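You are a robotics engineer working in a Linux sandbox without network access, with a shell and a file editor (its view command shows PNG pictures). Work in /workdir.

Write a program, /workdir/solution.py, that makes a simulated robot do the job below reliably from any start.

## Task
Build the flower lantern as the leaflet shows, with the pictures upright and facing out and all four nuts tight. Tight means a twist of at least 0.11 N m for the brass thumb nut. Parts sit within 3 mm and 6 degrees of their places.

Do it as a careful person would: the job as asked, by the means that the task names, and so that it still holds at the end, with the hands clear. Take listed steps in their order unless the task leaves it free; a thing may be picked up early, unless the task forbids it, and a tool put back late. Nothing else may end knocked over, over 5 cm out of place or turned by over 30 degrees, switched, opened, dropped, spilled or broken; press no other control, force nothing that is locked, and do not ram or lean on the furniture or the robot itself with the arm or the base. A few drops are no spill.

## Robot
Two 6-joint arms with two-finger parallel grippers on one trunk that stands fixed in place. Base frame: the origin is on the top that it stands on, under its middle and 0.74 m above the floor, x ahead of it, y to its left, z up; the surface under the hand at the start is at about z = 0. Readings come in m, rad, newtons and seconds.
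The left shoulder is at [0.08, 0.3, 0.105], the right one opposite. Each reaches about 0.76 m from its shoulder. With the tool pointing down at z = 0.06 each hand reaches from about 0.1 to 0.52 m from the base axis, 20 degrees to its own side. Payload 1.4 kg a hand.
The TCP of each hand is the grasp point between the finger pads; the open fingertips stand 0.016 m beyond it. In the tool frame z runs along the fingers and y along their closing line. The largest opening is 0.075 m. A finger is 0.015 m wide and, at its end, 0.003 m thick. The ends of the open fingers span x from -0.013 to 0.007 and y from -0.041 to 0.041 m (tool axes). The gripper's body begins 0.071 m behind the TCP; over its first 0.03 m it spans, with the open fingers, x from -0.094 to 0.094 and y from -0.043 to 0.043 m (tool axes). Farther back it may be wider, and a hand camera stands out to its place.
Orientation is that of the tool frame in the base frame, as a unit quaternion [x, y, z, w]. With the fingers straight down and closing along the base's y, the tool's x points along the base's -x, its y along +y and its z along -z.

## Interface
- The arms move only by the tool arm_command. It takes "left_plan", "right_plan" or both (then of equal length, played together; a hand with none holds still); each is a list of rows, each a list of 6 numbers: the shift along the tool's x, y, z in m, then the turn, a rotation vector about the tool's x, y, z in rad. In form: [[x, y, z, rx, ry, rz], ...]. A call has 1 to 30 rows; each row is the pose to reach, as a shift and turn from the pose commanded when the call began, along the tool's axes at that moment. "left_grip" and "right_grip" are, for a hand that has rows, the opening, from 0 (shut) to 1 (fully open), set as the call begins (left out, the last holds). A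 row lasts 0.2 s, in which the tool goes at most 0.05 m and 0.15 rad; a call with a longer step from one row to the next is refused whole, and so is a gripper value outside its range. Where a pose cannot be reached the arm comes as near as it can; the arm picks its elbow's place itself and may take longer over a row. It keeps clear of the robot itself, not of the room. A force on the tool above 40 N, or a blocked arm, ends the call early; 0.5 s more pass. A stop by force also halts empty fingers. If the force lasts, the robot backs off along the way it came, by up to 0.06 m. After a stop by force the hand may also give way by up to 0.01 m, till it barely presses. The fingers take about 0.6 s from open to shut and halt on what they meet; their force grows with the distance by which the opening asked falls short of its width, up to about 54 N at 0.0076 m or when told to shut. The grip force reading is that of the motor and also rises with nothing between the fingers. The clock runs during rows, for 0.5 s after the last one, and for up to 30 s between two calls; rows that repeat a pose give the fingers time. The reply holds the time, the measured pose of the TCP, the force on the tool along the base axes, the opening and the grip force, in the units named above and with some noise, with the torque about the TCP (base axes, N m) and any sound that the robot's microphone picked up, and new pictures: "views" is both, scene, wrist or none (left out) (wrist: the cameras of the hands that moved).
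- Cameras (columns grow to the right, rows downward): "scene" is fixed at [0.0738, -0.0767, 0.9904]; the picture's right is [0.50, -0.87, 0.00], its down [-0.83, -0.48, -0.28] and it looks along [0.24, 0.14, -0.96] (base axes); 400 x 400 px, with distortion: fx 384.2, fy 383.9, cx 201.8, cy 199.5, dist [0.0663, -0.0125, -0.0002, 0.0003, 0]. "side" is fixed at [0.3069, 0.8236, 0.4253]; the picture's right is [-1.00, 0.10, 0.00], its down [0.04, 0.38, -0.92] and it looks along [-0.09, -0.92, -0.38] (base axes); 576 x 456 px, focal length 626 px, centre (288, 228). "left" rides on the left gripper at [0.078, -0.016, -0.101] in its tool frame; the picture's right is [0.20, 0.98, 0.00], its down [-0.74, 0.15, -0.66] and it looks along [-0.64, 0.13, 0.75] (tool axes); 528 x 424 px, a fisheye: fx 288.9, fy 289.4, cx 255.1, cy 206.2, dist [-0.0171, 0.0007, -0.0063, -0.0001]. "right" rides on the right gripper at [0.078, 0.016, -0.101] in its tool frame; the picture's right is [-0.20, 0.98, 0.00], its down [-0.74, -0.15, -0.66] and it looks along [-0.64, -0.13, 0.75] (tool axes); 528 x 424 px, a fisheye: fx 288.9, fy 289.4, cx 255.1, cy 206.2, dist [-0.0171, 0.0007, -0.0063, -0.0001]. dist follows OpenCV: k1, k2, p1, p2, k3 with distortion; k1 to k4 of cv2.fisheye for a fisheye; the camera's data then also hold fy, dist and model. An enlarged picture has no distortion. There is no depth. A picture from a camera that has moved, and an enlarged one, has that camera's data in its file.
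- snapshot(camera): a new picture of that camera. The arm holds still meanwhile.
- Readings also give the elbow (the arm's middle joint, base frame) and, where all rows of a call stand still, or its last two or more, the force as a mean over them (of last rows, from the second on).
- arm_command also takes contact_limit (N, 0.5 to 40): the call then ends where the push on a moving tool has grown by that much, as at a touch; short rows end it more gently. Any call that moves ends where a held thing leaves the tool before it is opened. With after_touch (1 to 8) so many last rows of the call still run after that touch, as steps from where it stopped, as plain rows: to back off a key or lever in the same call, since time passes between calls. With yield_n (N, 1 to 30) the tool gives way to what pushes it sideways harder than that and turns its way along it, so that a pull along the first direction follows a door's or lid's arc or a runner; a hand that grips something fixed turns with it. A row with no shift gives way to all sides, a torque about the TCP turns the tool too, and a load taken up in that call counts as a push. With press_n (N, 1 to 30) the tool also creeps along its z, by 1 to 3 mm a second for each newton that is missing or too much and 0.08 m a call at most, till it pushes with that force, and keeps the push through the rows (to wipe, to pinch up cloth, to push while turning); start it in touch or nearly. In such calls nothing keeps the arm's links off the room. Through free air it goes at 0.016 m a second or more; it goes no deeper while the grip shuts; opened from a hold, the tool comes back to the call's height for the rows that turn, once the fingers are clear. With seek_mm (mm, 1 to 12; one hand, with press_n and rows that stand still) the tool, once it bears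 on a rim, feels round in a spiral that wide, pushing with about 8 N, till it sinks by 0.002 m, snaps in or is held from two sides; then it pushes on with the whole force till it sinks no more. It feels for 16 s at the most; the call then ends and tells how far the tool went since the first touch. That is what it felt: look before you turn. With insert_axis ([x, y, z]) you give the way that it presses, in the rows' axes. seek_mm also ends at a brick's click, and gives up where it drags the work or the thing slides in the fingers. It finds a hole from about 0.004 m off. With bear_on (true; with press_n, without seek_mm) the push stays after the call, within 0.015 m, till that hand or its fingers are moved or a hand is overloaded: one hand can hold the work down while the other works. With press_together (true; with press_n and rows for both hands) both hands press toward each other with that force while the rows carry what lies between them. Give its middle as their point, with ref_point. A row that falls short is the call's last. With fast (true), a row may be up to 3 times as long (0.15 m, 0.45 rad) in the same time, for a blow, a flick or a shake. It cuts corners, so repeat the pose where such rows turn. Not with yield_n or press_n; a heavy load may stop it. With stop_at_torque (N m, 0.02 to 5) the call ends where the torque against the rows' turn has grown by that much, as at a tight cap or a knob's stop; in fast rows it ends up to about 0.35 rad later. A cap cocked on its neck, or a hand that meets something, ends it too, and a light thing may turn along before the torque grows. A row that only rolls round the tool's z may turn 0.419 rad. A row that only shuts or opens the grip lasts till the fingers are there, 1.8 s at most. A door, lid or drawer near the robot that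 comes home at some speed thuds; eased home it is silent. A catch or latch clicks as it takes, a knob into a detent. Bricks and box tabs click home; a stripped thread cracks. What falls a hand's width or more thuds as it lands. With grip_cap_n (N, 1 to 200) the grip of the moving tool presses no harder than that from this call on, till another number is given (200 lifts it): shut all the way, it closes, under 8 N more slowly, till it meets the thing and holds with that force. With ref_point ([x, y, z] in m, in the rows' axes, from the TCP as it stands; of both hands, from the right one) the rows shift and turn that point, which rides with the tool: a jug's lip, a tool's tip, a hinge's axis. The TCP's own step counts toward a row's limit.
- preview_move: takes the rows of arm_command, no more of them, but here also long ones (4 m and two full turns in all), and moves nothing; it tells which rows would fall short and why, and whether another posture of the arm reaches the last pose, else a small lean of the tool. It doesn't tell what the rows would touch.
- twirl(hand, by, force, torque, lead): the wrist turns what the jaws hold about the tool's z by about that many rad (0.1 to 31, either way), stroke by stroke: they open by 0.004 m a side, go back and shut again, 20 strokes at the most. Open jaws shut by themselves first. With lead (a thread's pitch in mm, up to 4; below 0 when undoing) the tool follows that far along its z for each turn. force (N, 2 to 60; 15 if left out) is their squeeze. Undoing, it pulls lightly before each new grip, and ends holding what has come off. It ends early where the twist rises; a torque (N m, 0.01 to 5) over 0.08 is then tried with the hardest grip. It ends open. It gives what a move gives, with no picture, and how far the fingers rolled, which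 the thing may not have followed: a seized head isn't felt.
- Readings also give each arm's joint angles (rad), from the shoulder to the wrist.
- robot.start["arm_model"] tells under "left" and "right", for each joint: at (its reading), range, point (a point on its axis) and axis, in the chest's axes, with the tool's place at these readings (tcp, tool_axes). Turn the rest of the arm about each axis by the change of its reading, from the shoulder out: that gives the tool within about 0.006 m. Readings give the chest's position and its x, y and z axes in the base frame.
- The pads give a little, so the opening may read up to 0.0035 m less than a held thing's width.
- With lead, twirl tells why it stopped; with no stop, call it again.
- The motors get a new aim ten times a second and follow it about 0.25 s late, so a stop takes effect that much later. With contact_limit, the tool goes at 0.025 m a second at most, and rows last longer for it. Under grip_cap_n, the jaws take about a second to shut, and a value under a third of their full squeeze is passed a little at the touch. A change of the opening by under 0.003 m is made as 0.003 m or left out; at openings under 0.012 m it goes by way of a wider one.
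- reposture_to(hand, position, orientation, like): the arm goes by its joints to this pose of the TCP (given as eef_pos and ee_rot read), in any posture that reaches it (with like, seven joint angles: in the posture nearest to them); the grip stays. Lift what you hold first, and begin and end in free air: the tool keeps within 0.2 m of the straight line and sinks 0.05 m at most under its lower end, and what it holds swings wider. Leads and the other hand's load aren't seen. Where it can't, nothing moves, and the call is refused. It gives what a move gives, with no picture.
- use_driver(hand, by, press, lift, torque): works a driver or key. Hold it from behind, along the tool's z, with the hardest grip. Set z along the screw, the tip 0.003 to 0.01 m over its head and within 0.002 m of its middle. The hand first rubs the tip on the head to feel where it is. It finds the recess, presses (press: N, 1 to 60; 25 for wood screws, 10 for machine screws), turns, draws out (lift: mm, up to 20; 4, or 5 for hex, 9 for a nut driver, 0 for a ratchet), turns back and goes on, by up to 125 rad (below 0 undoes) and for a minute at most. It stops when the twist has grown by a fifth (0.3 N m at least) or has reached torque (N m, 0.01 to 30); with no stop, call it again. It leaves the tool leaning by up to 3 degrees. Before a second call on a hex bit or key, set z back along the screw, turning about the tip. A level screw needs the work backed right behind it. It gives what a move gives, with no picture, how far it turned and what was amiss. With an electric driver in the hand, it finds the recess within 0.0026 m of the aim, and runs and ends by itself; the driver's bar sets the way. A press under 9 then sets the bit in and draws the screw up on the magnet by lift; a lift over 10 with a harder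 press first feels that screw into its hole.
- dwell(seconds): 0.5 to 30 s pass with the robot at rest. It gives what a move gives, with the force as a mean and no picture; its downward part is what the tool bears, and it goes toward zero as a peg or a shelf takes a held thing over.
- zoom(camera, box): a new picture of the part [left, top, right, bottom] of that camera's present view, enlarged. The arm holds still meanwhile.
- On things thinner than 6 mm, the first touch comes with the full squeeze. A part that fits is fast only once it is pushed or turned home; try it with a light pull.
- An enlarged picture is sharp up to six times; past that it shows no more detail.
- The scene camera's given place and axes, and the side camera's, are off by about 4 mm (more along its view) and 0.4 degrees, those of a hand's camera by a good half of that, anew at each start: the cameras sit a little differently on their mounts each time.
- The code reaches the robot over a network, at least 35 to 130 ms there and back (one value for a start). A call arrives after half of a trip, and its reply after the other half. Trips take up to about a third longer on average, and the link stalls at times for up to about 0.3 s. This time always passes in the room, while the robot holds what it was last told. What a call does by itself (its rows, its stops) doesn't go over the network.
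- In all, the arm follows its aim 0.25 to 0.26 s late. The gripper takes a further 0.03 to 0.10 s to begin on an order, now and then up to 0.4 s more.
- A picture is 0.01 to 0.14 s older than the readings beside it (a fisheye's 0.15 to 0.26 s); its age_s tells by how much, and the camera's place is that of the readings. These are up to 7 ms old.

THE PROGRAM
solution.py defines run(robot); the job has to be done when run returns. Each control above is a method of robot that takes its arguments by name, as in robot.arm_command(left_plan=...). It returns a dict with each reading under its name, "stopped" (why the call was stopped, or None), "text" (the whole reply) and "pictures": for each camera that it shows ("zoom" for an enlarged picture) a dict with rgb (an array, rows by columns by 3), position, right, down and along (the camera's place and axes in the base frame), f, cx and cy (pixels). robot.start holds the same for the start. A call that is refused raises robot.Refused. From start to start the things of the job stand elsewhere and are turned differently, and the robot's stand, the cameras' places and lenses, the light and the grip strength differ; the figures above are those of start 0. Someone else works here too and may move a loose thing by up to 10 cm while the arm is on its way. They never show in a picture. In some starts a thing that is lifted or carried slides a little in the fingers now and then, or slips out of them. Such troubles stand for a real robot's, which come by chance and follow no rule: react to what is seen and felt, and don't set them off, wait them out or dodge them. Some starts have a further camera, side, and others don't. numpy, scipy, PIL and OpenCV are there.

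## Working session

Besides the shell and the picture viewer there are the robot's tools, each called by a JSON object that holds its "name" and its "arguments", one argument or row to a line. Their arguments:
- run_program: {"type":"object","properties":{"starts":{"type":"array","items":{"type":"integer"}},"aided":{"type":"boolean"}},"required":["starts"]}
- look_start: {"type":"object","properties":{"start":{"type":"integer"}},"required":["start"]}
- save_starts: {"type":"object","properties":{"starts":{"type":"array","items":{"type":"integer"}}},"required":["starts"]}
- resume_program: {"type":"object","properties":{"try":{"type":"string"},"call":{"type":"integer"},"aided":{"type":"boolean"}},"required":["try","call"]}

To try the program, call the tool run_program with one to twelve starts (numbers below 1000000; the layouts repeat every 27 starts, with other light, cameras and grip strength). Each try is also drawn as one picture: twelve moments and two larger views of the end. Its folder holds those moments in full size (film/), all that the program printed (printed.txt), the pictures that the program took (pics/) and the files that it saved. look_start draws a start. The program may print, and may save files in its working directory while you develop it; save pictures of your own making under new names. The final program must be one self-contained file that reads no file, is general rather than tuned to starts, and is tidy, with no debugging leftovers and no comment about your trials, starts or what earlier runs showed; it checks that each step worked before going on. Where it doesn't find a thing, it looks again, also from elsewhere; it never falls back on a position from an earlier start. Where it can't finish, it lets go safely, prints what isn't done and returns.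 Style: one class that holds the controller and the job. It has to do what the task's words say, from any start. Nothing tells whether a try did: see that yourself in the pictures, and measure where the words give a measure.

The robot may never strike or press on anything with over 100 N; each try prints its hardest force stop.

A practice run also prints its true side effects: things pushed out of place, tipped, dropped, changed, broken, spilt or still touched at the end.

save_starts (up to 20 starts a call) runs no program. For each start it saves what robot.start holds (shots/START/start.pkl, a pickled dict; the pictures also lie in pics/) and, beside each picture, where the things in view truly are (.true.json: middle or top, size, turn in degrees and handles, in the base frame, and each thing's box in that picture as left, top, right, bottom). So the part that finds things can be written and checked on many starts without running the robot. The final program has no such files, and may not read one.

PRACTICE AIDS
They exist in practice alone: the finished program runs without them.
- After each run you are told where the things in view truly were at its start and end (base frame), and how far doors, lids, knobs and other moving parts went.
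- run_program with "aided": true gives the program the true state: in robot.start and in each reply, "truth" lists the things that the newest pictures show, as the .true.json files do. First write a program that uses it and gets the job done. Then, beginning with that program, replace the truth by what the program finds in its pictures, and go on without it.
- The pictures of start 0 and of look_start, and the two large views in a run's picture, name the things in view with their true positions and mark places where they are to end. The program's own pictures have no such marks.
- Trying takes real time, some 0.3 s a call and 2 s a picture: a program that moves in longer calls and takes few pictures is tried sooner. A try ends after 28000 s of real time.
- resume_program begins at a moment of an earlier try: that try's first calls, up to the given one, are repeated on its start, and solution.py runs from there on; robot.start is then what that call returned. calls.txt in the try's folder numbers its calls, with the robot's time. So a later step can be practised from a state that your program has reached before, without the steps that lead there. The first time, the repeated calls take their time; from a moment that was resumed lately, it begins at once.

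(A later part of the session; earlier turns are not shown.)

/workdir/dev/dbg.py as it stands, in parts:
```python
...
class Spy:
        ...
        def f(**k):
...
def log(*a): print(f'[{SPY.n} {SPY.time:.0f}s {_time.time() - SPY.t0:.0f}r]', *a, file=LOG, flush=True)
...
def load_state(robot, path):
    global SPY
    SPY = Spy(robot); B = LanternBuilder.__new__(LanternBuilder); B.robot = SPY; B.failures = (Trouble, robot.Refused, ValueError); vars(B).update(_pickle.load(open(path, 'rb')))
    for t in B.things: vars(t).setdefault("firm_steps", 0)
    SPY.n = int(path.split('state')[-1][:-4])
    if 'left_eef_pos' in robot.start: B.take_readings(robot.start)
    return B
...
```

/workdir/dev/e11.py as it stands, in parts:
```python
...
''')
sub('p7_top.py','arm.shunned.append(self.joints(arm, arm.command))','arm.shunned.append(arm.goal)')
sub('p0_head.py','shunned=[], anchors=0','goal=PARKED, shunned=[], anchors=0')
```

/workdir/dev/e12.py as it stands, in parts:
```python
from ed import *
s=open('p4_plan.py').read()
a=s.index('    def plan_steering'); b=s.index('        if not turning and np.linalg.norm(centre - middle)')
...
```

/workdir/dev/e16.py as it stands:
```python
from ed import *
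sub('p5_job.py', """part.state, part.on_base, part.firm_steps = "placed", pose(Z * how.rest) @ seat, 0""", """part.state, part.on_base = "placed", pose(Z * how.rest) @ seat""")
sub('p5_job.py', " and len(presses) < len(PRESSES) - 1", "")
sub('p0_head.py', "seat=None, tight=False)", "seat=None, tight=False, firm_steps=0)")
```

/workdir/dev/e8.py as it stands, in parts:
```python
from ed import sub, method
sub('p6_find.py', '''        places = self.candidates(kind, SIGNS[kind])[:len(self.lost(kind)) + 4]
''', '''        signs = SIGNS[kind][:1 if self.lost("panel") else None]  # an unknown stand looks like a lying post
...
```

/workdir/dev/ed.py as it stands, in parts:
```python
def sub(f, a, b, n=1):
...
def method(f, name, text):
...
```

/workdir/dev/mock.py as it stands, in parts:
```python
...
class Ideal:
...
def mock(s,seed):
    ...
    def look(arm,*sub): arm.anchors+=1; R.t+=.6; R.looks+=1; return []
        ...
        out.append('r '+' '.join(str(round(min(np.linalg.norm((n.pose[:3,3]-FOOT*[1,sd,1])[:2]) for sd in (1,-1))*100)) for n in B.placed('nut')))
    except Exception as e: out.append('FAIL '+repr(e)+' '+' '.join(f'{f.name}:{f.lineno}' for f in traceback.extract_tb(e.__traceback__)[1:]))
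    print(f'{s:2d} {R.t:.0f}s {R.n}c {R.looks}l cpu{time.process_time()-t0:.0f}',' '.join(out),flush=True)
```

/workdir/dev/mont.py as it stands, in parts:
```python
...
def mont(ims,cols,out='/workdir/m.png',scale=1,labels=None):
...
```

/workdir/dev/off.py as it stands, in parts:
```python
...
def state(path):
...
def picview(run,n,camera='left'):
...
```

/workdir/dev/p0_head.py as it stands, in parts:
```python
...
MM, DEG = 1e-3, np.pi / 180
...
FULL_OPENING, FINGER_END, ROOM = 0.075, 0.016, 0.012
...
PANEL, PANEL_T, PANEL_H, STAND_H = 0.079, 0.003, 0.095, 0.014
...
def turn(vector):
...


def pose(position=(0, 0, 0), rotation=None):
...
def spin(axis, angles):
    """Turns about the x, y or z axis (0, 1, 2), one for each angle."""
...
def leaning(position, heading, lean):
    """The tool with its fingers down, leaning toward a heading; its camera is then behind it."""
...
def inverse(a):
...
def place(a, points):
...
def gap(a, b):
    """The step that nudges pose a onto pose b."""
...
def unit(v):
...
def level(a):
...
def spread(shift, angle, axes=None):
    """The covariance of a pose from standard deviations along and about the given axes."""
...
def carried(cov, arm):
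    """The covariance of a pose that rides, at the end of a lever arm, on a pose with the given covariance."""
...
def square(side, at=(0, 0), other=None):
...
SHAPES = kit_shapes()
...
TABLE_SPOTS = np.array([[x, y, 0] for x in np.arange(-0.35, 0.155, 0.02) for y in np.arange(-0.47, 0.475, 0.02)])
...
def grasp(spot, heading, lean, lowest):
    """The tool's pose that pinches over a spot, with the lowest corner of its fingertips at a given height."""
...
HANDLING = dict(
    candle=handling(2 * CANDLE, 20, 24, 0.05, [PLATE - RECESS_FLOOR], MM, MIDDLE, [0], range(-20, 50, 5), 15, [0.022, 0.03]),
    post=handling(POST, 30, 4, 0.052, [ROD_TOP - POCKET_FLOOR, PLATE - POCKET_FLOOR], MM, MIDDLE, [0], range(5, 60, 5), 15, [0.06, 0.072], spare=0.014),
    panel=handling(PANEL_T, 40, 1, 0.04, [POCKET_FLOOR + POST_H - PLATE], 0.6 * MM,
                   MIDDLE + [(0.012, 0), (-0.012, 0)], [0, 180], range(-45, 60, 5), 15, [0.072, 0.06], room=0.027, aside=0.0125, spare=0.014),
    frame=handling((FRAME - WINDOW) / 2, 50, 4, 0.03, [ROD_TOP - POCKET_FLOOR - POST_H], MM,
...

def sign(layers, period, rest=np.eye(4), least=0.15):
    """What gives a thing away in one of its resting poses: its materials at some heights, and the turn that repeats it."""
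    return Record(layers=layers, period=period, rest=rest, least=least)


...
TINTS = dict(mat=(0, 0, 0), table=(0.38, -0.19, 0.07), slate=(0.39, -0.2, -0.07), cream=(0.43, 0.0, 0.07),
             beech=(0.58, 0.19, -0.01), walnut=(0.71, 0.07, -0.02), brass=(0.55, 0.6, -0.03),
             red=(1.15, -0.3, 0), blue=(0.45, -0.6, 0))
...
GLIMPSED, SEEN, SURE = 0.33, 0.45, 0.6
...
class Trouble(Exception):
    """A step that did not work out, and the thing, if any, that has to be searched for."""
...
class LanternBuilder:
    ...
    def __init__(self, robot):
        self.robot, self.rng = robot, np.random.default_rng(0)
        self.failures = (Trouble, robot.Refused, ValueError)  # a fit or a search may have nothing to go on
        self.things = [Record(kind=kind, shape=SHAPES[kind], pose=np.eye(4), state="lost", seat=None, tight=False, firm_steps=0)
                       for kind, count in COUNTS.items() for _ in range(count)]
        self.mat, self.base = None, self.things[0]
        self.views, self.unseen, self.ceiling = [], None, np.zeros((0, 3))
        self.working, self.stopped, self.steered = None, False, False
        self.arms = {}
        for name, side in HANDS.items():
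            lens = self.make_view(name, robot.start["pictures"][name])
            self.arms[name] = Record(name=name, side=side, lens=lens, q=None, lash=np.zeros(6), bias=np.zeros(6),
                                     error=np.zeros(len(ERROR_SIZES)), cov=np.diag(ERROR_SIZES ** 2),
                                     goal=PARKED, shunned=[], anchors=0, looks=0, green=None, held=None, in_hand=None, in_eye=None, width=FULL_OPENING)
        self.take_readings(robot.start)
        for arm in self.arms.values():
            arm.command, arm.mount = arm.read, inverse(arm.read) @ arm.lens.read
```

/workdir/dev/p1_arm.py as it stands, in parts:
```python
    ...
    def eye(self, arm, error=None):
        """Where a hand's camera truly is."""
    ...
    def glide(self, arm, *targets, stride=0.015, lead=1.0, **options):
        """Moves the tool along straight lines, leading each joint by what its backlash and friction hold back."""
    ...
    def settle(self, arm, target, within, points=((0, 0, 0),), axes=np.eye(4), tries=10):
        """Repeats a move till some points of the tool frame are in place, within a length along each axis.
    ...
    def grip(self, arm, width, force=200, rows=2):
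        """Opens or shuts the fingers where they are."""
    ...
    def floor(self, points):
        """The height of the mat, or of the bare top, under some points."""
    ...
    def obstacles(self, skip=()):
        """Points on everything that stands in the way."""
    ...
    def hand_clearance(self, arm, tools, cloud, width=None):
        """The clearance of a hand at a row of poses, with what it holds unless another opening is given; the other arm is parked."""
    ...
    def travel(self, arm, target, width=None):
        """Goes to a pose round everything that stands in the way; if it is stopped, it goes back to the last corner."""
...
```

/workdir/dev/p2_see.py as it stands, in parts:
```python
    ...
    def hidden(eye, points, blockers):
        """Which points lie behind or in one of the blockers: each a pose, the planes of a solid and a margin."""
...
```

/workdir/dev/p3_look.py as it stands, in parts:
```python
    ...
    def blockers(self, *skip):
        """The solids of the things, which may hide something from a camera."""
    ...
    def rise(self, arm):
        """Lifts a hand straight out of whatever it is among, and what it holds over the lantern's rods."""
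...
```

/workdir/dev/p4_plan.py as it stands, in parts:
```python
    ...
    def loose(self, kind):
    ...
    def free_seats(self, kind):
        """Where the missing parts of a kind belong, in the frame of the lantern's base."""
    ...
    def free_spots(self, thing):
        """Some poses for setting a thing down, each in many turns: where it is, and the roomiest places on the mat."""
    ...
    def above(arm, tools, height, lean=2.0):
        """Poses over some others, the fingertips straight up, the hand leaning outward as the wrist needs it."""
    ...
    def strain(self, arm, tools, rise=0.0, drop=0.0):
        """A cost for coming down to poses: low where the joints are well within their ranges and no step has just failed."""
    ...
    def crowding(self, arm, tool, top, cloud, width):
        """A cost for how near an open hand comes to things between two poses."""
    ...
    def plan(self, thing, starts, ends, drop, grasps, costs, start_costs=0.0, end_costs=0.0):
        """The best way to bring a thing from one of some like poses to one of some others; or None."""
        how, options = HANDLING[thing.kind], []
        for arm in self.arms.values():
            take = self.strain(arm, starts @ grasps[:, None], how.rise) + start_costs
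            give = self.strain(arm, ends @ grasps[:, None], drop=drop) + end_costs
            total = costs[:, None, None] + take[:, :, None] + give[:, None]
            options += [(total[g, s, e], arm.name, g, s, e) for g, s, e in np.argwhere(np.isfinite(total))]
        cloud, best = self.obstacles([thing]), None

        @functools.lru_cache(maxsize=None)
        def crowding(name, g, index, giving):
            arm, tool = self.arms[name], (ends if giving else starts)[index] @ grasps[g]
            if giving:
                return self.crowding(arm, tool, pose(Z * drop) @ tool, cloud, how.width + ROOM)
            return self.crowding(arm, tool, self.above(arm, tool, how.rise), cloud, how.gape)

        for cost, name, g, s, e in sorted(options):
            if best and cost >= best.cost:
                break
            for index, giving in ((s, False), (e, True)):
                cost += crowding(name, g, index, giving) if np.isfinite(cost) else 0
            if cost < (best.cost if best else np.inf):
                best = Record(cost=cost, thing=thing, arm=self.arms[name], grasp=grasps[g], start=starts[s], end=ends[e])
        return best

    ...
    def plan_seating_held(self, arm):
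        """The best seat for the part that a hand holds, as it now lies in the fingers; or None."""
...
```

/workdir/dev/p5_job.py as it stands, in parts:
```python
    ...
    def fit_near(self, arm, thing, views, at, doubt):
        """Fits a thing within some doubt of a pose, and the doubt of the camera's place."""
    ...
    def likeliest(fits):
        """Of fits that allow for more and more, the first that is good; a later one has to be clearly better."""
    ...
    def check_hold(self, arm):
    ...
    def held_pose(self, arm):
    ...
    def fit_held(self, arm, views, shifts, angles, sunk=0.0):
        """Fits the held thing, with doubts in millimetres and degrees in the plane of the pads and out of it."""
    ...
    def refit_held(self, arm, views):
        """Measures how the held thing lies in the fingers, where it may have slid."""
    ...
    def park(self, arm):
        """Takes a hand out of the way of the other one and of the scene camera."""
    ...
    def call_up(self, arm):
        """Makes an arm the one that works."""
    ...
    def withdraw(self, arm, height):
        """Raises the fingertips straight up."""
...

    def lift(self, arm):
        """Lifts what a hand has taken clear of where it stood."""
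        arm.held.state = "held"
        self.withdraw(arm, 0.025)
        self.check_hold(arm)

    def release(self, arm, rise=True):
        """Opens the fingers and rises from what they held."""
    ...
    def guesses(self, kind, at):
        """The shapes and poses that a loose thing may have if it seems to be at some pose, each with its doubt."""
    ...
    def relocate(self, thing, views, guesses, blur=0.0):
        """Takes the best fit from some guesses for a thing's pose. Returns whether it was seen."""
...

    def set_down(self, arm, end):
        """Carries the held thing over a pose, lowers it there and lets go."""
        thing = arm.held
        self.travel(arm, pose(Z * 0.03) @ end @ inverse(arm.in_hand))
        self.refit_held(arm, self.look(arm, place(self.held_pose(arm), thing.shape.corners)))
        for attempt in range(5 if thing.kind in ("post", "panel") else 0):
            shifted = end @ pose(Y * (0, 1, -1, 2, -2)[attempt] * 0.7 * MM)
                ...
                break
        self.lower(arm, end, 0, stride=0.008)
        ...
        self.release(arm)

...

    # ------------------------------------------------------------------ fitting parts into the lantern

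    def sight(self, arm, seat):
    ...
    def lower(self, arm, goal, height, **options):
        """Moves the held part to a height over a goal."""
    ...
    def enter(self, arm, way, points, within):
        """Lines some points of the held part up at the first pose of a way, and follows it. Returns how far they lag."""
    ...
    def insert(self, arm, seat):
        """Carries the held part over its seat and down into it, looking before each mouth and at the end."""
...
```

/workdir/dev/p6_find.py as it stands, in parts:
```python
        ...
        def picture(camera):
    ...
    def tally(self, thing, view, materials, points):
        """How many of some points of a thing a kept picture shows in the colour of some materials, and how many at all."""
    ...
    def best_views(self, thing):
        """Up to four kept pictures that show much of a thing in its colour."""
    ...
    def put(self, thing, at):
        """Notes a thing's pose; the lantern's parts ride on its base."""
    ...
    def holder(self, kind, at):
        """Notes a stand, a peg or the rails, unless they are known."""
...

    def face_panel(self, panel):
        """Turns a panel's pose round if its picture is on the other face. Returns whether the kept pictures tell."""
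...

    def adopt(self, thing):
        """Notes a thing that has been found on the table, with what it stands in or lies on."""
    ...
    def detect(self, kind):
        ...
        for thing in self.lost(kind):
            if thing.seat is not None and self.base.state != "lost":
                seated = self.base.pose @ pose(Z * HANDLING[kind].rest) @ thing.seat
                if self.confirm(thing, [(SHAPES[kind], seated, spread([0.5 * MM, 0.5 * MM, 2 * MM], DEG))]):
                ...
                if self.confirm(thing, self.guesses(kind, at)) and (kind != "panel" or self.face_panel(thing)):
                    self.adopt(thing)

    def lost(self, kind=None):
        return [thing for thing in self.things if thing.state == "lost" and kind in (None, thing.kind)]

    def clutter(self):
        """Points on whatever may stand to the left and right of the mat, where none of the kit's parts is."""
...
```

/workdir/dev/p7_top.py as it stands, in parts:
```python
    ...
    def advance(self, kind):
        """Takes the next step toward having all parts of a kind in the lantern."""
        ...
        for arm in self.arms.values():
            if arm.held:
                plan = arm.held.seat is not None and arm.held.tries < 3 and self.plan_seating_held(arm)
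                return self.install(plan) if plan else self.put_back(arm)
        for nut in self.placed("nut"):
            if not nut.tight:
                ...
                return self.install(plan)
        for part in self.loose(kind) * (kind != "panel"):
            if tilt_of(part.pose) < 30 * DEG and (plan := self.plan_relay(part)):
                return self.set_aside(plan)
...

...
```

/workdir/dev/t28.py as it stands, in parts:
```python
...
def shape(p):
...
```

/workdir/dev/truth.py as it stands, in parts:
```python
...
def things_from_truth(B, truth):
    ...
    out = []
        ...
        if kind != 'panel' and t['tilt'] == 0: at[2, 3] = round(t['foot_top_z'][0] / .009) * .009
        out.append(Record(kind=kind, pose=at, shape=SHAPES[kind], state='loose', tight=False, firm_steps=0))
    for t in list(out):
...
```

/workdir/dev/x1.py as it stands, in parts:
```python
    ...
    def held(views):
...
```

View /workdir/m.png

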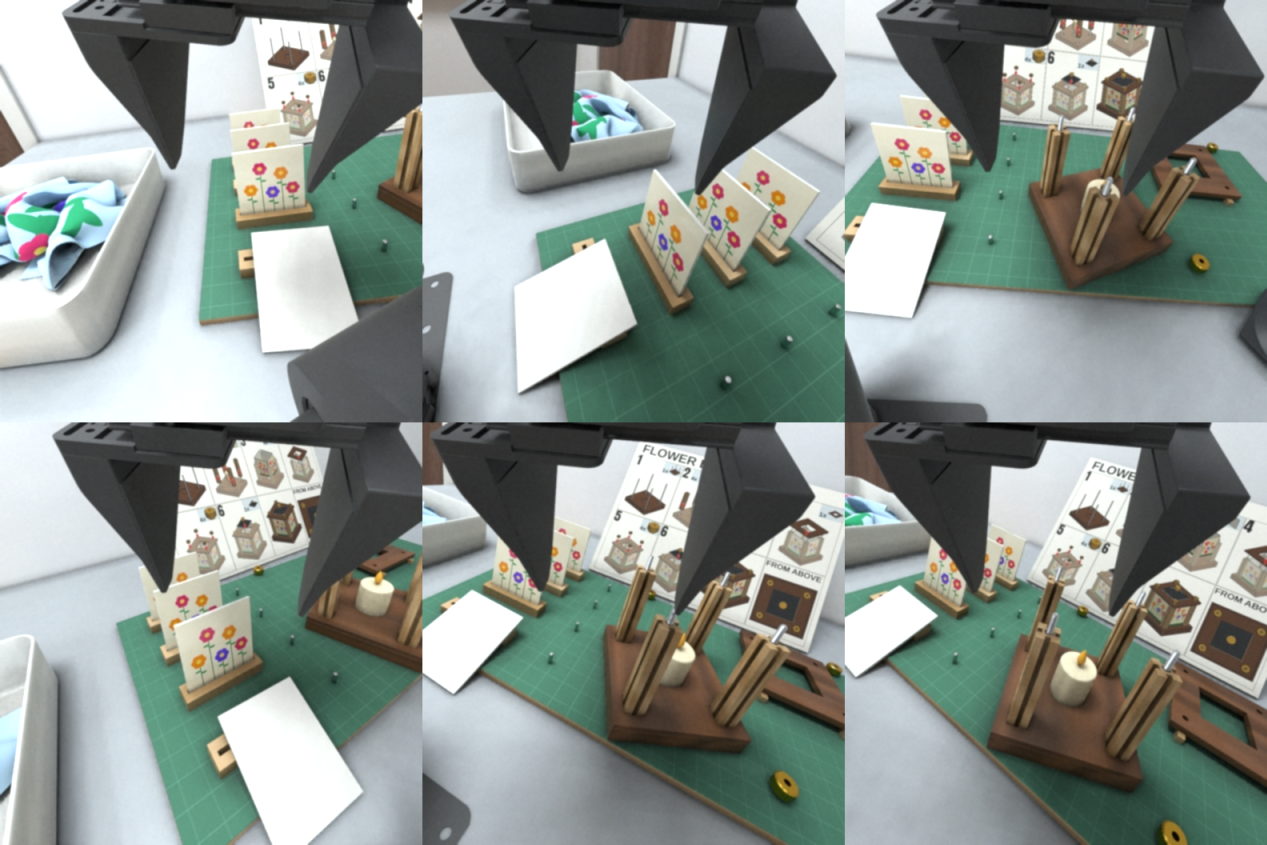

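```bash
cd /workdir/dev; cat > e17.py <<'EOF'
from ed import *
# a seat that another part has taken is not looked at for a lost one
sub('p6_find.py', """            if thing.seat is not None and self.base.state != "lost":
""", """            vacant = thing.seat is not None and any(np.allclose(seat[:3, 3], thing.seat[:3, 3]) for seat in self.free_seats(kind))
            if vacant and self.base.state != "lost":
""")
# grasps from which the camera cannot see the thing cost more
sub('p4_plan.py', """        cloud, best = self.obstacles([thing]), None

        @functools""", """        cloud, blockers, best = self.obstacles([thing]), self.blockers(thing), None
        middle = place(thing.pose, thing.shape.corners).mean(0, keepdims=True)

        @functools""")
sub('p4_plan.py', """            return self.crowding(arm, tool, self.above(arm, tool, how.rise), cloud, how.gape)

        for cost, name""", """            top = self.above(arm, tool, how.rise)
            return self.crowding(arm, tool, top, cloud, how.gape) + 3 * self.hidden((top @ arm.mount)[:3, 3], middle, blockers)[0]

        for cost, name""")
EOF
python3 e17.py; cat ed.py; cat > t51.py <<'EOF'
from off import *
B=state('037_start187/state204')
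def quads(view):
    grey=np.log(view.rgb.sum(-1)+30)
    smooth=(np.hypot(*np.gradient(grey))<0.012)&(view.rgb.min(-1)>0.6*view.rgb.max(-1))
    smooth=cv2.morphologyEx(smooth.astype(np.uint8),cv2.MORPH_OPEN,np.ones((3,3),np.uint8))
    out=[]
    for c in cv2.findContours(smooth,cv2.RETR_LIST,cv2.CHAIN_APPROX_SIMPLE)[0]:
        h=cv2.convexHull(c)
        if cv2.contourArea(h)>1000:
            q=cv2.approxPolyDP(h,0.03*cv2.arcLength(h,True),True)
            if len(q)==4: out.append(q)
    return smooth,out
ims=[]
for n in (208,211,214,217,220,223,226,229,232,235,296):
    v=picview('037_start187',n); sm,qs=quads(v)
    im=(np.clip(v.rgb,0,255)[...,::-1]*(0.5+0.5*sm[...,None])).astype(np.uint8).copy()
    for q in qs: cv2.polylines(im,[q],True,(0,0,255),2)
    ims.append(im[::-1,::-1].copy())
mont(ims,4,scale=.6)
EOF
python3 t51.py
```

```text
def sub(f, a, b, n=1):
    s = open('/workdir/dev/' + f).read(); assert s.count(a) >= 1, (f, a); open('/workdir/dev/' + f, 'w').write(s.replace(a, b, n))
def method(f, name, text):
    "replaces a method of the class"
    import re
    s = open('/workdir/dev/' + f).read(); m = re.search(r'^(    @staticmethod\n)?    def ' + name + r'\(.*?(?=^    def |^    @|^    # ---|^\S|\Z)', s, re.S | re.M)
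    tail = '\n' if m.end() < len(s) and text else ''
    open('/workdir/dev/' + f, 'w').write(s[:m.start()] + (text.strip('\n') + '\n' if text else '') + tail + s[m.end():])
```

View /workdir/m.png

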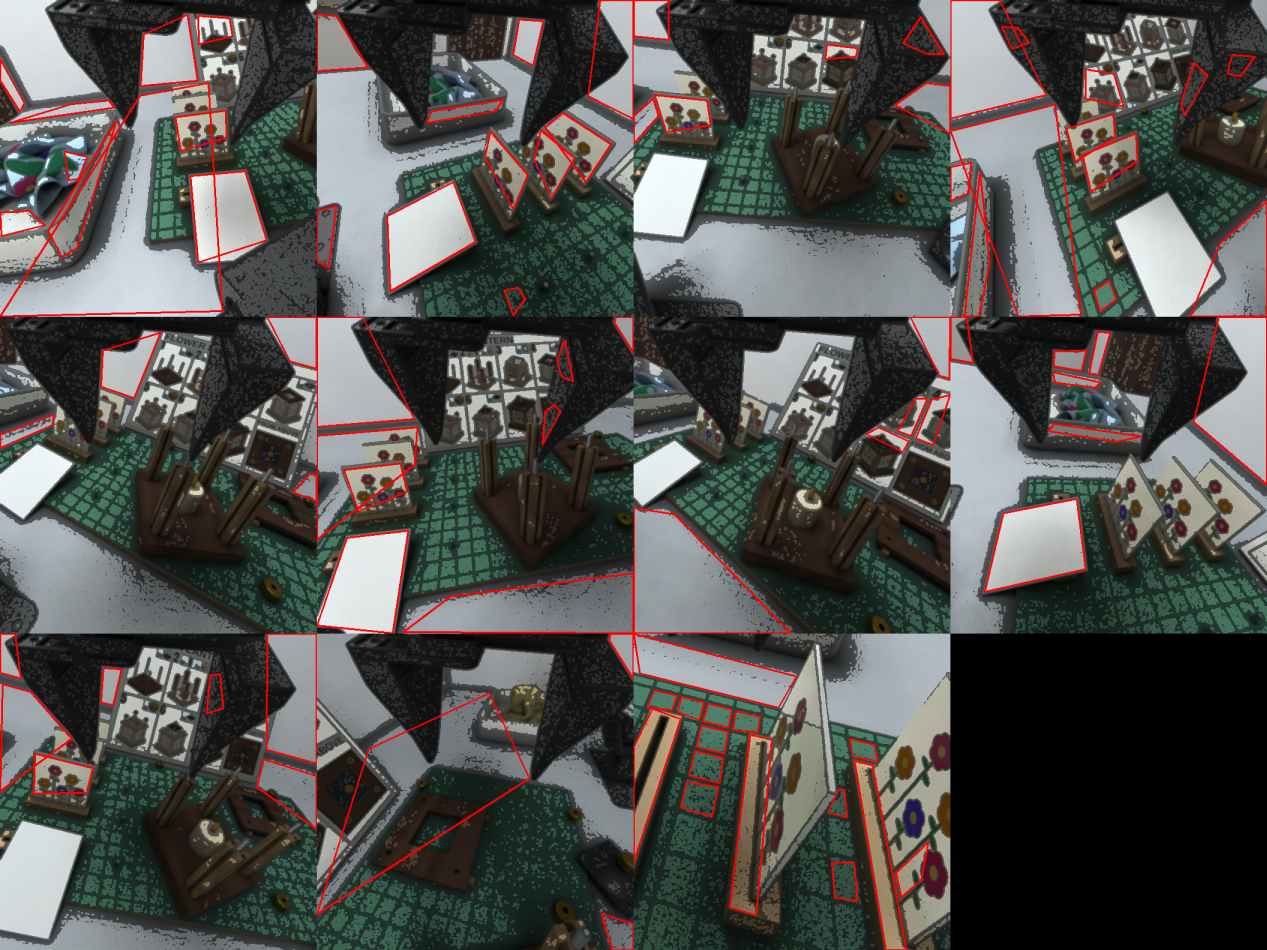

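```bash
cd /workdir/dev; cat > e18.py <<'EOF'
from ed import *
sub('p0_head.py', '''def sign(layers,''', '''# A panel's four poses that fill the same space, and the frames of the edges that it can stand on, its foot first.
FLIPS = np.array([pose(Z * PANEL_H / 2, axis * np.pi) @ pose(-Z * PANEL_H / 2) for axis in (0 * X, X, Y, Z)])
FOOTINGS = [Record(frame=pose(Z * PANEL_H / 2, Y * quarters * np.pi / 2) @ pose(-Z * height / 2), width=width, height=height)
            for quarters, width, height in ((0, PANEL, PANEL_H), (1, PANEL_H, PANEL), (-1, PANEL_H, PANEL), (2, PANEL, PANEL_H))]

# Points on a panel's edges, each with a direction in which the fingers may reach in, and how wide they are open then.
EDGE_SPOTS = np.array([footing.frame @ leaning([side * share * footing.width / 2, 0, footing.height], heading * DEG, 0)
                       @ spin(1, side * np.cos(heading * DEG) * lean * DEG)
                       for footing, heading, side in itertools.product(FOOTINGS, (0, 180), (1, -1))
                       for share, lean in ((0.2, 0), (0.7, 0), (0.3, 25), (0.75, 25), (0.9, 45))])
SCOOP_GAPE, CAGE_GAPE = 0.02, 0.012


def sign(layers,''')
sub('p0_head.py', "seat=None, tight=False, firm_steps=0)", "home=None, seat=None, tight=False, firm_steps=0)")

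sub('p4_plan.py', '''    @staticmethod
    def overreach(''', '''    def plan_scoop(self, panel):
        """The best way to slip a finger under an edge of a fallen panel; or None.

        The fingers may slant against it, since it turns to lie flat between them as they shut and rise.
        """
        cloud, options, best = self.obstacles(), [], None
        up = np.sign((panel.pose @ EDGE_SPOTS)[:, 2, 1])
        for slant, depth, under in itertools.product((0, 12, 24, 34), (0.014, 0.009), (0.007, 0.004, 0.0025)):
            reach = pose(Z * (depth - FINGER_END))
            scoops = EDGE_SPOTS @ np.array([pose(-Y * s * PANEL_T / 2, X * s * slant * DEG) @ pose(Y * s * (SCOOP_GAPE / 2 - under)) @ reach for s in up])
            for arm in self.arms.values():
                tools = panel.pose @ scoops
                costs = np.maximum(self.strain(arm, tools, 0.06), self.strain(arm, tools @ pose(-Z * 0.03)))
                costs += slant / 30 + 0.5 * (depth < 0.01) + 0.5 * (1 + EDGE_SPOTS[:, 2, 2])
                options += [Record(cost=costs[i], thing=panel, arm=arm, scoop=scoops[i], grasp=EDGE_SPOTS[i] @ reach)
                            for i in np.flatnonzero(np.isfinite(costs))]
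        for plan in sorted(options, key=lambda plan: plan.cost):
            if best and plan.cost >= best.cost:
                break
            tool = panel.pose @ plan.scoop
            plan.cost += 2 * self.crowding(plan.arm, tool, tool @ pose(-Z * 0.03), cloud, SCOOP_GAPE)
            if plan.cost < (best.cost if best else np.inf):
                best = plan
        return best

    def plan_regrip(self, arm):
        """Where to stand a held panel on an edge, and how to grip it next: at its top, or at the corner that brings its top up."""
        facing, cloud = spin(2, np.pi * (arm.in_hand[1, 1] < 0)), self.obstacles()
        footing = max(FOOTINGS, key=lambda footing: 0.2 * footing.frame[2, 2] - (arm.in_hand @ footing.frame)[2, 2])
        frame = footing.frame @ facing
        if footing is FOOTINGS[0]:
            grasps = [grasp((0, 0), 0, 15 * DEG, footing.height - 0.023)]
        else:
            grasps = [grasp((side * (footing.width / 2 - 0.02), 0), 0, -side * 45 * DEG, footing.height - 0.024)
                      for side in (1, -1) if side * frame[2, 0] > -0.5]
        options = [(spot @ inverse(frame), frame @ held) for spot in self.free_spots(arm.held)[24:] for held in grasps]
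        slides = np.array([[end @ inverse(arm.in_hand), end @ held] for end, held in options])
        costs, best = self.strain(arm, slides, drop=0.03).sum(1), None
        for i in np.argsort(costs):
            if costs[i] >= (best.cost if best else np.inf):
                break
            cost = costs[i] + 3 * self.crowding(arm, *slides[i], cloud, CAGE_GAPE)
            if cost < (best.cost if best else np.inf) and self.hand_clearance(arm, pose(Z * 0.03) @ slides[i], cloud) > 0.012:
                best = Record(cost=cost, end=options[i][0], grasp=options[i][1])
        return best

    @staticmethod
    def overreach(''')

method('p5_job.py', 'set_down', '''
    def bring_down(self, arm, end, slotted=False):
        """Carries the held thing over a pose and lowers it there, if need be onto its peg or into its slot."""
        self.travel(arm, pose(Z * 0.03) @ end @ inverse(arm.in_hand))
        self.refit_held(arm, self.look(arm, place(self.held_pose(arm), arm.held.shape.corners)))
        for shift in (0, 1, -1, 2, -2) * slotted:
            shifted = end @ pose(Y * shift * 0.7 * MM)
            if self.enter(arm, np.array([pose(Z * (STAND_H + 0.003)), pose(Z * 0.005)]) @ shifted, [0 * Z], (0.5, 0.4, 1.5)) < 0.003:
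                break
        self.lower(arm, end, 0, stride=0.008)
        self.settle(arm, end @ inverse(arm.in_hand), np.array([3, 3, 1]) * MM, tries=3)

    def set_down(self, arm, end):
        """Sets the held thing down at a pose and lets go."""
        thing = arm.held
        self.bring_down(arm, end, thing.kind in ("post", "panel"))
        thing.pose, thing.state, thing.seat = self.held_pose(arm), "loose", None
        self.release(arm)
''')
sub('p5_job.py', '''    def lift(self, arm):
        """Lifts what a hand has taken clear of where it stood."""
        arm.held.state = "held"
        self.withdraw(arm, 0.025)
''', '''    def lift(self, arm, height=0.025):
        """Lifts what a hand has taken clear of where it stood."""
        arm.held.state = "held"
        self.withdraw(arm, height)
''')
sub('p5_job.py', '''    # ------------------------------------------------------------------ fitting parts into the lantern
''', '''    # ------------------------------------------------------------------ a panel that has fallen

    def pinch(self, arm, panel, held, height):
        """Shuts the fingers on a panel at about some grasp, lifts it and measures how it lies in them."""
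        arm.held, arm.in_hand = panel, inverse(held)
        self.grip(arm, 0, HANDLING["panel"].force, rows=4)
        self.check_hold(arm)
        self.lift(arm, height)
        views = self.look(arm, place(self.held_pose(arm), panel.shape.corners))
        arm.in_eye = inverse(self.eye(arm)) @ self.held_pose(arm)
        fit = self.likeliest(self.fit_held(arm, views, (doubt, 0.6), (doubt, 0.5)) for doubt in (2, 4, 7))
        arm.in_eye, arm.in_hand = inverse(self.eye(arm)) @ fit.pose, inverse(self.tool(arm)) @ fit.pose

    def scoop(self, plan):
        """Slips a finger under a fallen panel, located once more from close by, and picks it up."""
        arm, panel = plan.arm, plan.thing
        self.call_up(arm)
        self.travel(arm, panel.pose @ plan.scoop @ pose(-Z * 0.03), SCOOP_GAPE)
        fit = self.fit_near(arm, panel, self.look(arm, place(panel.pose, panel.shape.corners)), panel.pose, spread(MM, DEG))
        if fit.share < GLIMPSED:
            raise Trouble("the fallen panel is not where it was", panel)
        target = fit.pose @ plan.scoop
        self.settle(arm, target @ pose(-Z * 0.022), np.array([2, 0.6, 2]) * MM, axes=target)
        self.glide(arm, target, stride=0.004)
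        self.settle(arm, target, np.array([2, 1.5, 1.5]) * MM, axes=target, tries=3)
        panel.tries = 0
        self.pinch(arm, panel, plan.grasp, 0.07)

    def turn_upright(self, arm):
        """Works the fingers round a held panel to the middle of its top; it stands on the mat between them while they slide."""
        panel = arm.held
        for _ in range(5):
            across, _, up = place(inverse(arm.in_hand), Z * FINGER_END)
            if abs(across) < 0.018 and up > PANEL_H / 2 and arm.in_hand[2, 2] < -0.5:
                return
            plan = self.plan_regrip(arm)
            if not plan:
                break
            self.bring_down(arm, plan.end)
            self.grip(arm, CAGE_GAPE)
            self.glide(arm, plan.end @ plan.grasp, stride=0.006)
            self.settle(arm, plan.end @ plan.grasp, np.array([2, 2, 2]) * MM, tries=3)
            self.pinch(arm, panel, plan.grasp, 0.025)
        raise Trouble("the panel cannot be turned upright")

    # ------------------------------------------------------------------ fitting parts into the lantern
''')

method('p6_find.py', 'face_panel', '''
    def flowers(self, panel):
        """How much the kept pictures speak for flowers on the upper half of a panel's front, and for a blank back."""
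        face, front = self.rng.uniform([-0.03, 0, 0.04], [0.03, 0, 0.085], (300, 3)), 0.0
        for view in self.views:
            flowers, seen = self.tally(panel, view, ["brass", "red", "blue"], face)
            facing = unit(place(panel.pose, Z * PANEL_H / 2) - view.pose[:3, 3]) @ panel.pose[:3, 1]
            front += (flowers - 0.015 * seen) * np.sign(facing) * (abs(facing) > 0.45)
        return front

    def face_panel(self, panel):
        """Turns the pose of a panel in its stand round if its picture is on the other face. Returns whether the kept pictures tell."""
        front = self.flowers(panel)
        return front > 10 or front < -10 and self.relocate(panel, self.best_views(panel), self.guesses("panel", panel.pose @ spin(2, np.pi)))

    def pale_plates(self, view):
        """The poses, each with its doubt, at which a panel would look like a pale four-cornered patch of a kept picture."""
        masks = [view.rgb.min(-1) > level for level in range(60, 250, 25)] + [view.labels == list(TINTS).index("cream")]
        model, plates = np.insert(square(PANEL, (0, PANEL_H / 2), PANEL_H), 1, 0, axis=1), []
        for mask in masks:
            mask = cv2.morphologyEx(mask.astype(np.uint8), cv2.MORPH_OPEN, np.ones((3, 3), np.uint8))
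            for hull in map(cv2.convexHull, cv2.findContours(mask, cv2.RETR_LIST, cv2.CHAIN_APPROX_SIMPLE)[0]):
                size = cv2.arcLength(hull, True)
                corners = cv2.approxPolyDP(hull, 0.03 * size, True)[:, 0]
                for first in range(2 * (len(corners) == 4 and cv2.contourArea(hull) > 1000)):
                    rays = (np.roll(corners, first, axis=0) - view.c) / view.f
                    _, turns, shifts, misses = cv2.solvePnPGeneric(model, rays, np.eye(3), None, flags=cv2.SOLVEPNP_IPPE)
                    plates += [(miss * view.f[0] / size, view.pose @ pose(shift[:, 0], turned[:, 0]))
                               for turned, shift, miss in zip(turns, shifts, np.ravel(misses))]
        return [(miss, at, carried(spread(0.003, 4 * DEG), -at[:3, 2] * PANEL_H / 2) + np.outer(sight, sight))
                for miss, at in plates for sight in [np.r_[0.025 * (at - view.pose)[:3, 3], 0, 0, 0]]
                if miss < 0.008 and -0.015 < place(at, model)[:, 2].min() < 0.04]

    def detect_fallen(self, panel):
        """Looks for a panel that has left its stand in the kept pictures; unless they show its top, it has turned the least way."""
        last, tried = panel.pose, [place(other.pose, Z * PANEL_H / 2) for other in self.things if other.kind == "panel" and other.state != "lost"]
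        for _, at, doubt in sorted((plate for view in self.views for plate in self.pale_plates(view)), key=lambda plate: plate[0]):
            middle = place(at, Z * PANEL_H / 2)
            if len(tried) < 8 and np.linalg.norm(middle - last[:3, 3]) < 0.35 and all(np.linalg.norm(middle - other) > 0.02 for other in tried):
                tried.append(middle)
                panel.shape = SHAPES["panel"]
                fit = self.fit(panel, self.views, at, doubt)
                if fit.share > SEEN and fit.share * fit.count > 130:
                    scores = [self.flowers(panel) - 2 * np.linalg.norm(gap(last, panel.pose)[3:]) for panel.pose in fit.pose @ FLIPS]
                    panel.pose, panel.state = fit.pose @ FLIPS[np.argmax(scores)], "fallen"
                    return
''')
sub('p6_find.py', '''                    self.adopt(thing)

''', '''                    self.adopt(thing)
        for thing in self.lost(kind) * (kind == "panel"):
            if thing.home is not None:
                self.detect_fallen(thing)

''')
sub('p7_top.py', '''            if arm.held:
                plan = arm.held.seat is not None''', '''            if arm.held:
                if arm.held.kind == "panel":
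                    self.turn_upright(arm)
                plan = arm.held.seat is not None''')
sub('p7_top.py', '''        for part in self.loose(kind) * (kind != "panel"):
''', '''        for part in self.things:
            if part.state == "fallen":
                if plan := self.plan_scoop(part):
                    return self.scoop(plan)
                raise Trouble("no finger gets under the fallen panel", part)
        for part in self.loose(kind) * (kind != "panel"):
''')
EOF
python3 e18.py; sed -i 's/vars(t).setdefault("firm_steps", 0)/vars(t).setdefault("firm_steps", 0); vars(t).setdefault("home", None)/' dbg.py; sed -i 's/tight=False, firm_steps=0))/tight=False, firm_steps=0, home=None))/' truth.py; python3 -c "
from off import *
print(cv2.__version__, EDGE_SPOTS.shape)
for e in EDGE_SPOTS[:20]: print(e[:3,3]*1e3, e[:3,2], e[:3,1])
"
```

```text
4.12.0 (80, 4, 4)
[ 7.9  0.  95. ] [ 0.  0. -1.] [0. 1. 0.]
[27.65  0.   95.  ] [ 0.  0. -1.] [0. 1. 0.]
[11.85  0.   95.  ] [-0.42  0.   -0.91] [0. 1. 0.]
[29.62  0.   95.  ] [-0.42  0.   -0.91] [0. 1. 0.]
[35.55  0.   95.  ] [-0.71  0.   -0.71] [0. 1. 0.]
[-7.9  0.  95. ] [ 0.  0. -1.] [0. 1. 0.]
[-27.65   0.    95.  ] [ 0.  0. -1.] [0. 1. 0.]
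[-11.85   0.    95.  ] [ 0.42  0.   -0.91] [0. 1. 0.]
[-29.62   0.    95.  ] [ 0.42  0.   -0.91] [0. 1. 0.]
[-35.55   0.    95.  ] [ 0.71  0.   -0.71] [0. 1. 0.]
[ 7.9  0.  95. ] [-0.  0. -1.] [-0. -1.  0.]
[27.65  0.   95.  ] [-0.  0. -1.] [-0. -1.  0.]
[11.85  0.   95.  ] [-0.42  0.   -0.91] [-0. -1.  0.]
[29.62  0.   95.  ] [-0.42  0.   -0.91] [-0. -1.  0.]
[35.55  0.   95.  ] [-0.71  0.   -0.71] [-0. -1.  0.]
[-7.9  0.  95. ] [-0.  0. -1.] [-0. -1.  0.]
[-27.65   0.    95.  ] [-0.  0. -1.] [-0. -1.  0.]
[-11.85   0.    95.  ] [ 0.42 -0.   -0.91] [-0. -1.  0.]
[-29.62   0.    95.  ] [ 0.42 -0.   -0.91] [-0. -1.  0.]
[-35.55   0.    95.  ] [ 0.71 -0.   -0.71] [-0. -1.  0.]
```

```bash
cd /workdir/dev; sed -i 's/(0.75, 25), (0.9, 45))\])/(0.75, 25), (1, 45))])/' p0_head.py; sed -i 's/self.flowers(panel) - 2 \* np/self.flowers(panel) - 6 * np/' p6_find.py; cat > t52.py <<'EOF'
"planning the recovery of fallen panels with an ideal robot"
from mock import *
from scipy.optimize import minimize
def rest_on(B,panel,xy,yaw,down):
    "lowest resting pose of a panel near level over the known things"
    cloud=B.obstacles([panel]); cloud=cloud[(np.linalg.norm(cloud[:,:2]-xy,axis=1)<.07)&(cloud[:,2]<.04)]
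    g=np.array([[x,y,0] for x in np.arange(-.07,.07,.003) for y in np.arange(-.07,.07,.003)])+np.r_[xy,0]; g[:,2]=B.floor(g); cloud=np.r_[cloud,g]
    l=(cloud[:,:2]-xy)@turn(Z*yaw)[:2,:2]; ins=(abs(l)<[PANEL/2,PANEL_H/2]).all(1); l=l[ins]; z=cloud[ins,2]
    from scipy.optimize import linprog
    r=linprog([0,0,1],A_ub=-np.c_[l,np.ones(len(l))],b_ub=-z,bounds=[(-1,1)]*3).x
    return pose([*xy,r[2]+.0015],Z*yaw)@pose(rotation=np.array([np.arctan(r[1]),-np.arctan(r[0]),0]))@spin(0,-np.pi/2)@pose(-Z*PANEL_H/2)@FLIPS[down*3]
for s in [int(a) for a in sys.argv[2:]]:
  for seed in range(int(sys.argv[1])):
    B,R=mock(s,seed); rng=np.random.default_rng(seed+100*s); R.width=.003
    B.unseen=np.ones(len(TABLE_SPOTS)); B.ceiling=B.clutter(); B.things=[t for t in B.things if t.kind!='stand']
    for a in B.arms.values(): B.rise(a); a.anchors=9
    for a in B.arms.values(): B.park(a)
    for k in ('candle','post'):
        for t in B.loose(k): t.seat=t.on_base=B.free_seats(k)[0]; t.state='placed'
    panels=sorted(B.loose('panel'),key=lambda t:t.pose[0,3])
    for t in panels: t.home=level(t.pose); t.shape=SHAPES['panel']; B.holder('stand',t.home); t.seat=None
    p=panels.pop(rng.integers(4))
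    for t in panels: t.seat=t.on_base=B.free_seats('panel')[0]; t.state='placed'
    B.put(B.base,B.base.pose); p.seat=B.free_seats('panel')[0]
    d=rng.choice([-1,1]); xy=p.home[:2,3]+[d*rng.uniform(.02,.05),-rng.uniform(0,.05)]
    p.pose=rest_on(B,p,xy,-d*np.pi/2+rng.normal()*.4,int(d<0)); p.state='fallen'
    out=[f'{s}/{seed} at {(place(p.pose,Z*.0475)*1e3).round()} tilt {90-abs(90-np.arccos(p.pose[2,1])/DEG):.0f} n {90-np.arccos(abs(p.pose[2,1]))/DEG:.0f}']
    t0=time.process_time()
    try:
        plan=B.plan_scoop(p)
        if not plan: print(*out,'NO SCOOP',round(time.process_time()-t0)); continue
        tl=p.pose@plan.scoop
        out.append(f"{plan.arm.name[0]} c{plan.cost:.1f} room {B.hand_clearance(plan.arm,tl[None],B.obstacles(),SCOOP_GAPE)*1e3:.1f} slant {np.linalg.norm(gap(plan.scoop,plan.grasp)[3:])/DEG:.0f} g {(place(plan.grasp,Z*.016)*1e3).round()[::2]} {time.process_time()-t0:.0f}s")
        old=B.plan_regrip
        def pr(arm):
            r=old(arm); out.append(f'R{r.cost:.1f}' if r else 'R-'); return r
        B.plan_regrip=pr
        B.advance('panel'); B.turn_upright(plan.arm); q=B.plan_seating_held(plan.arm); out.append(f'seat {q.cost:.1f}' if q else 'no seat')
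        B.advance('panel'); out.append(p.state)
    except Exception as e:
        out.append('FAIL '+repr(e)+' '.join(f'{f.name}:{f.lineno}' for f in traceback.extract_tb(e.__traceback__)[1:]))
    print(*out,f'{time.process_time()-t0:.0f}s',flush=True)
EOF
(timeout 500 python3 t52.py 4 25 2 3 > a.txt 2>&1 &  timeout 500 python3 t52.py 4 24 10 13 > b.txt 2>&1; wait); cat a.txt b.txt
```

```text
25/0 at [381. 287.  24.] tilt 0 n 90 NO SCOOP 1
25/1 at [385. 306.  24.] tilt 0 n 90 NO SCOOP 1
25/2 at [386. 283.  24.] tilt 0 n 90 NO SCOOP 1
25/3 at [240. 294.  24.] tilt 0 n 90 NO SCOOP 1
2/0 at [309. 274.  24.] tilt 0 n 90 NO SCOOP 1
2/1 at [370. 251.  24.] tilt 0 n 90 NO SCOOP 1
2/2 at [236. 234.  17.] tilt 17 n 73 NO SCOOP 1
2/3 at [364. 271.  24.] tilt 0 n 90 r c5.9 room 3.1 slant 34 g [-28.   9.] 1s FAIL ValueError('matmul: Input operand 1 has a mismatch in its core dimension 0, with gufunc signature (n?,k),(k,m?)->(n?,m?) (size 0 is different from 4)')turn_upright:1632 pr:36 plan_regrip:1290 strain:1155 3s
3/0 at [256. 306.  24.] tilt 0 n 90 NO SCOOP 1
3/1 at [194. 308.  19.] tilt 17 n 73 NO SCOOP 1
3/2 at [453. 275.  15.] tilt 16 n 74 l c3.6 room 6.9 slant 24 g [28.  9.] 2s FAIL ValueError('matmul: Input operand 1 has a mismatch in its core dimension 0, with gufunc signature (n?,k),(k,m?)->(n?,m?) (size 0 is different from 4)')turn_upright:1632 pr:36 plan_regrip:1290 strain:1155 3s
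3/3 at [251. 285.  24.] tilt 0 n 90 NO SCOOP 1
24/0 at [440.  38.  24.] tilt 0 n 90 r c4.9 room 3.4 slant 34 g [28.  9.] 1s R0.9 R- FAIL Trouble('the panel cannot be turned upright')turn_upright:1640 4s
24/1 at [431.  69.  24.] tilt 0 n 90 NO SCOOP 1
24/2 at [445.  71.  24.] tilt 0 n 90 l c6.3 room 2.5 slant 34 g [-28.   9.] 1s R- FAIL Trouble('the panel cannot be turned upright')turn_upright:1640 3s
24/3 at [242.  43.  16.] tilt 15 n 75 NO SCOOP 1
10/0 at [308. -49.  24.] tilt 0 n 90 r c5.1 room 4.0 slant 34 g [8. 9.] 1s FAIL ValueError('matmul: Input operand 1 has a mismatch in its core dimension 0, with gufunc signature (n?,k),(k,m?)->(n?,m?) (size 0 is different from 4)')turn_upright:1632 pr:36 plan_regrip:1290 strain:1155 3s
10/1 at [482. -34.  21.] tilt 18 n 72 r c2.1 room 6.3 slant 12 g [-24.  13.] 1s FAIL ValueError('matmul: Input operand 1 has a mismatch in its core dimension 0, with gufunc signature (n?,k),(k,m?)->(n?,m?) (size 0 is different from 4)')turn_upright:1632 pr:36 plan_regrip:1290 strain:1155 2s
10/2 at [367. -62.  24.] tilt 0 n 90 l c3.3 room 4.0 slant 34 g [28. 86.] 1s FAIL ValueError('matmul: Input operand 1 has a mismatch in its core dimension 0, with gufunc signature (n?,k),(k,m?)->(n?,m?) (size 0 is different from 4)')turn_upright:1632 pr:36 plan_regrip:1290 strain:1155 3s
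10/3 at [306. -50.  24.] tilt 0 n 90 r c4.1 room 4.0 slant 34 g [33. 89.] 1s FAIL ValueError('matmul: Input operand 1 has a mismatch in its core dimension 0, with gufunc signature (n?,k),(k,m?)->(n?,m?) (size 0 is different from 4)')turn_upright:1632 pr:36 plan_regrip:1290 strain:1155 3s
13/0 at [420. -70.  24.] tilt 13 n 77 r c4.7 room 3.6 slant 34 g [8. 8.] 1s R0.6 R- FAIL Trouble('the panel cannot be turned upright')turn_upright:1640 5s
13/1 at [224. -34.  15.] tilt 15 n 75 r c5.1 room 3.1 slant 34 g [30. 14.] 1s R- FAIL Trouble('the panel cannot be turned upright')turn_upright:1640 2s
13/2 at [374. -37.  24.] tilt 0 n 90 r c7.0 room 2.3 slant 34 g [28.  9.] 1s R1.2 R- FAIL Trouble('the panel cannot be turned upright')turn_upright:1640 4s
13/3 at [422. -29.  24.] tilt 0 n 90 l c4.8 room 3.5 slant 34 g [28.  9.] 1s R- FAIL Trouble('the panel cannot be turned upright')turn_upright:1640 3s
```

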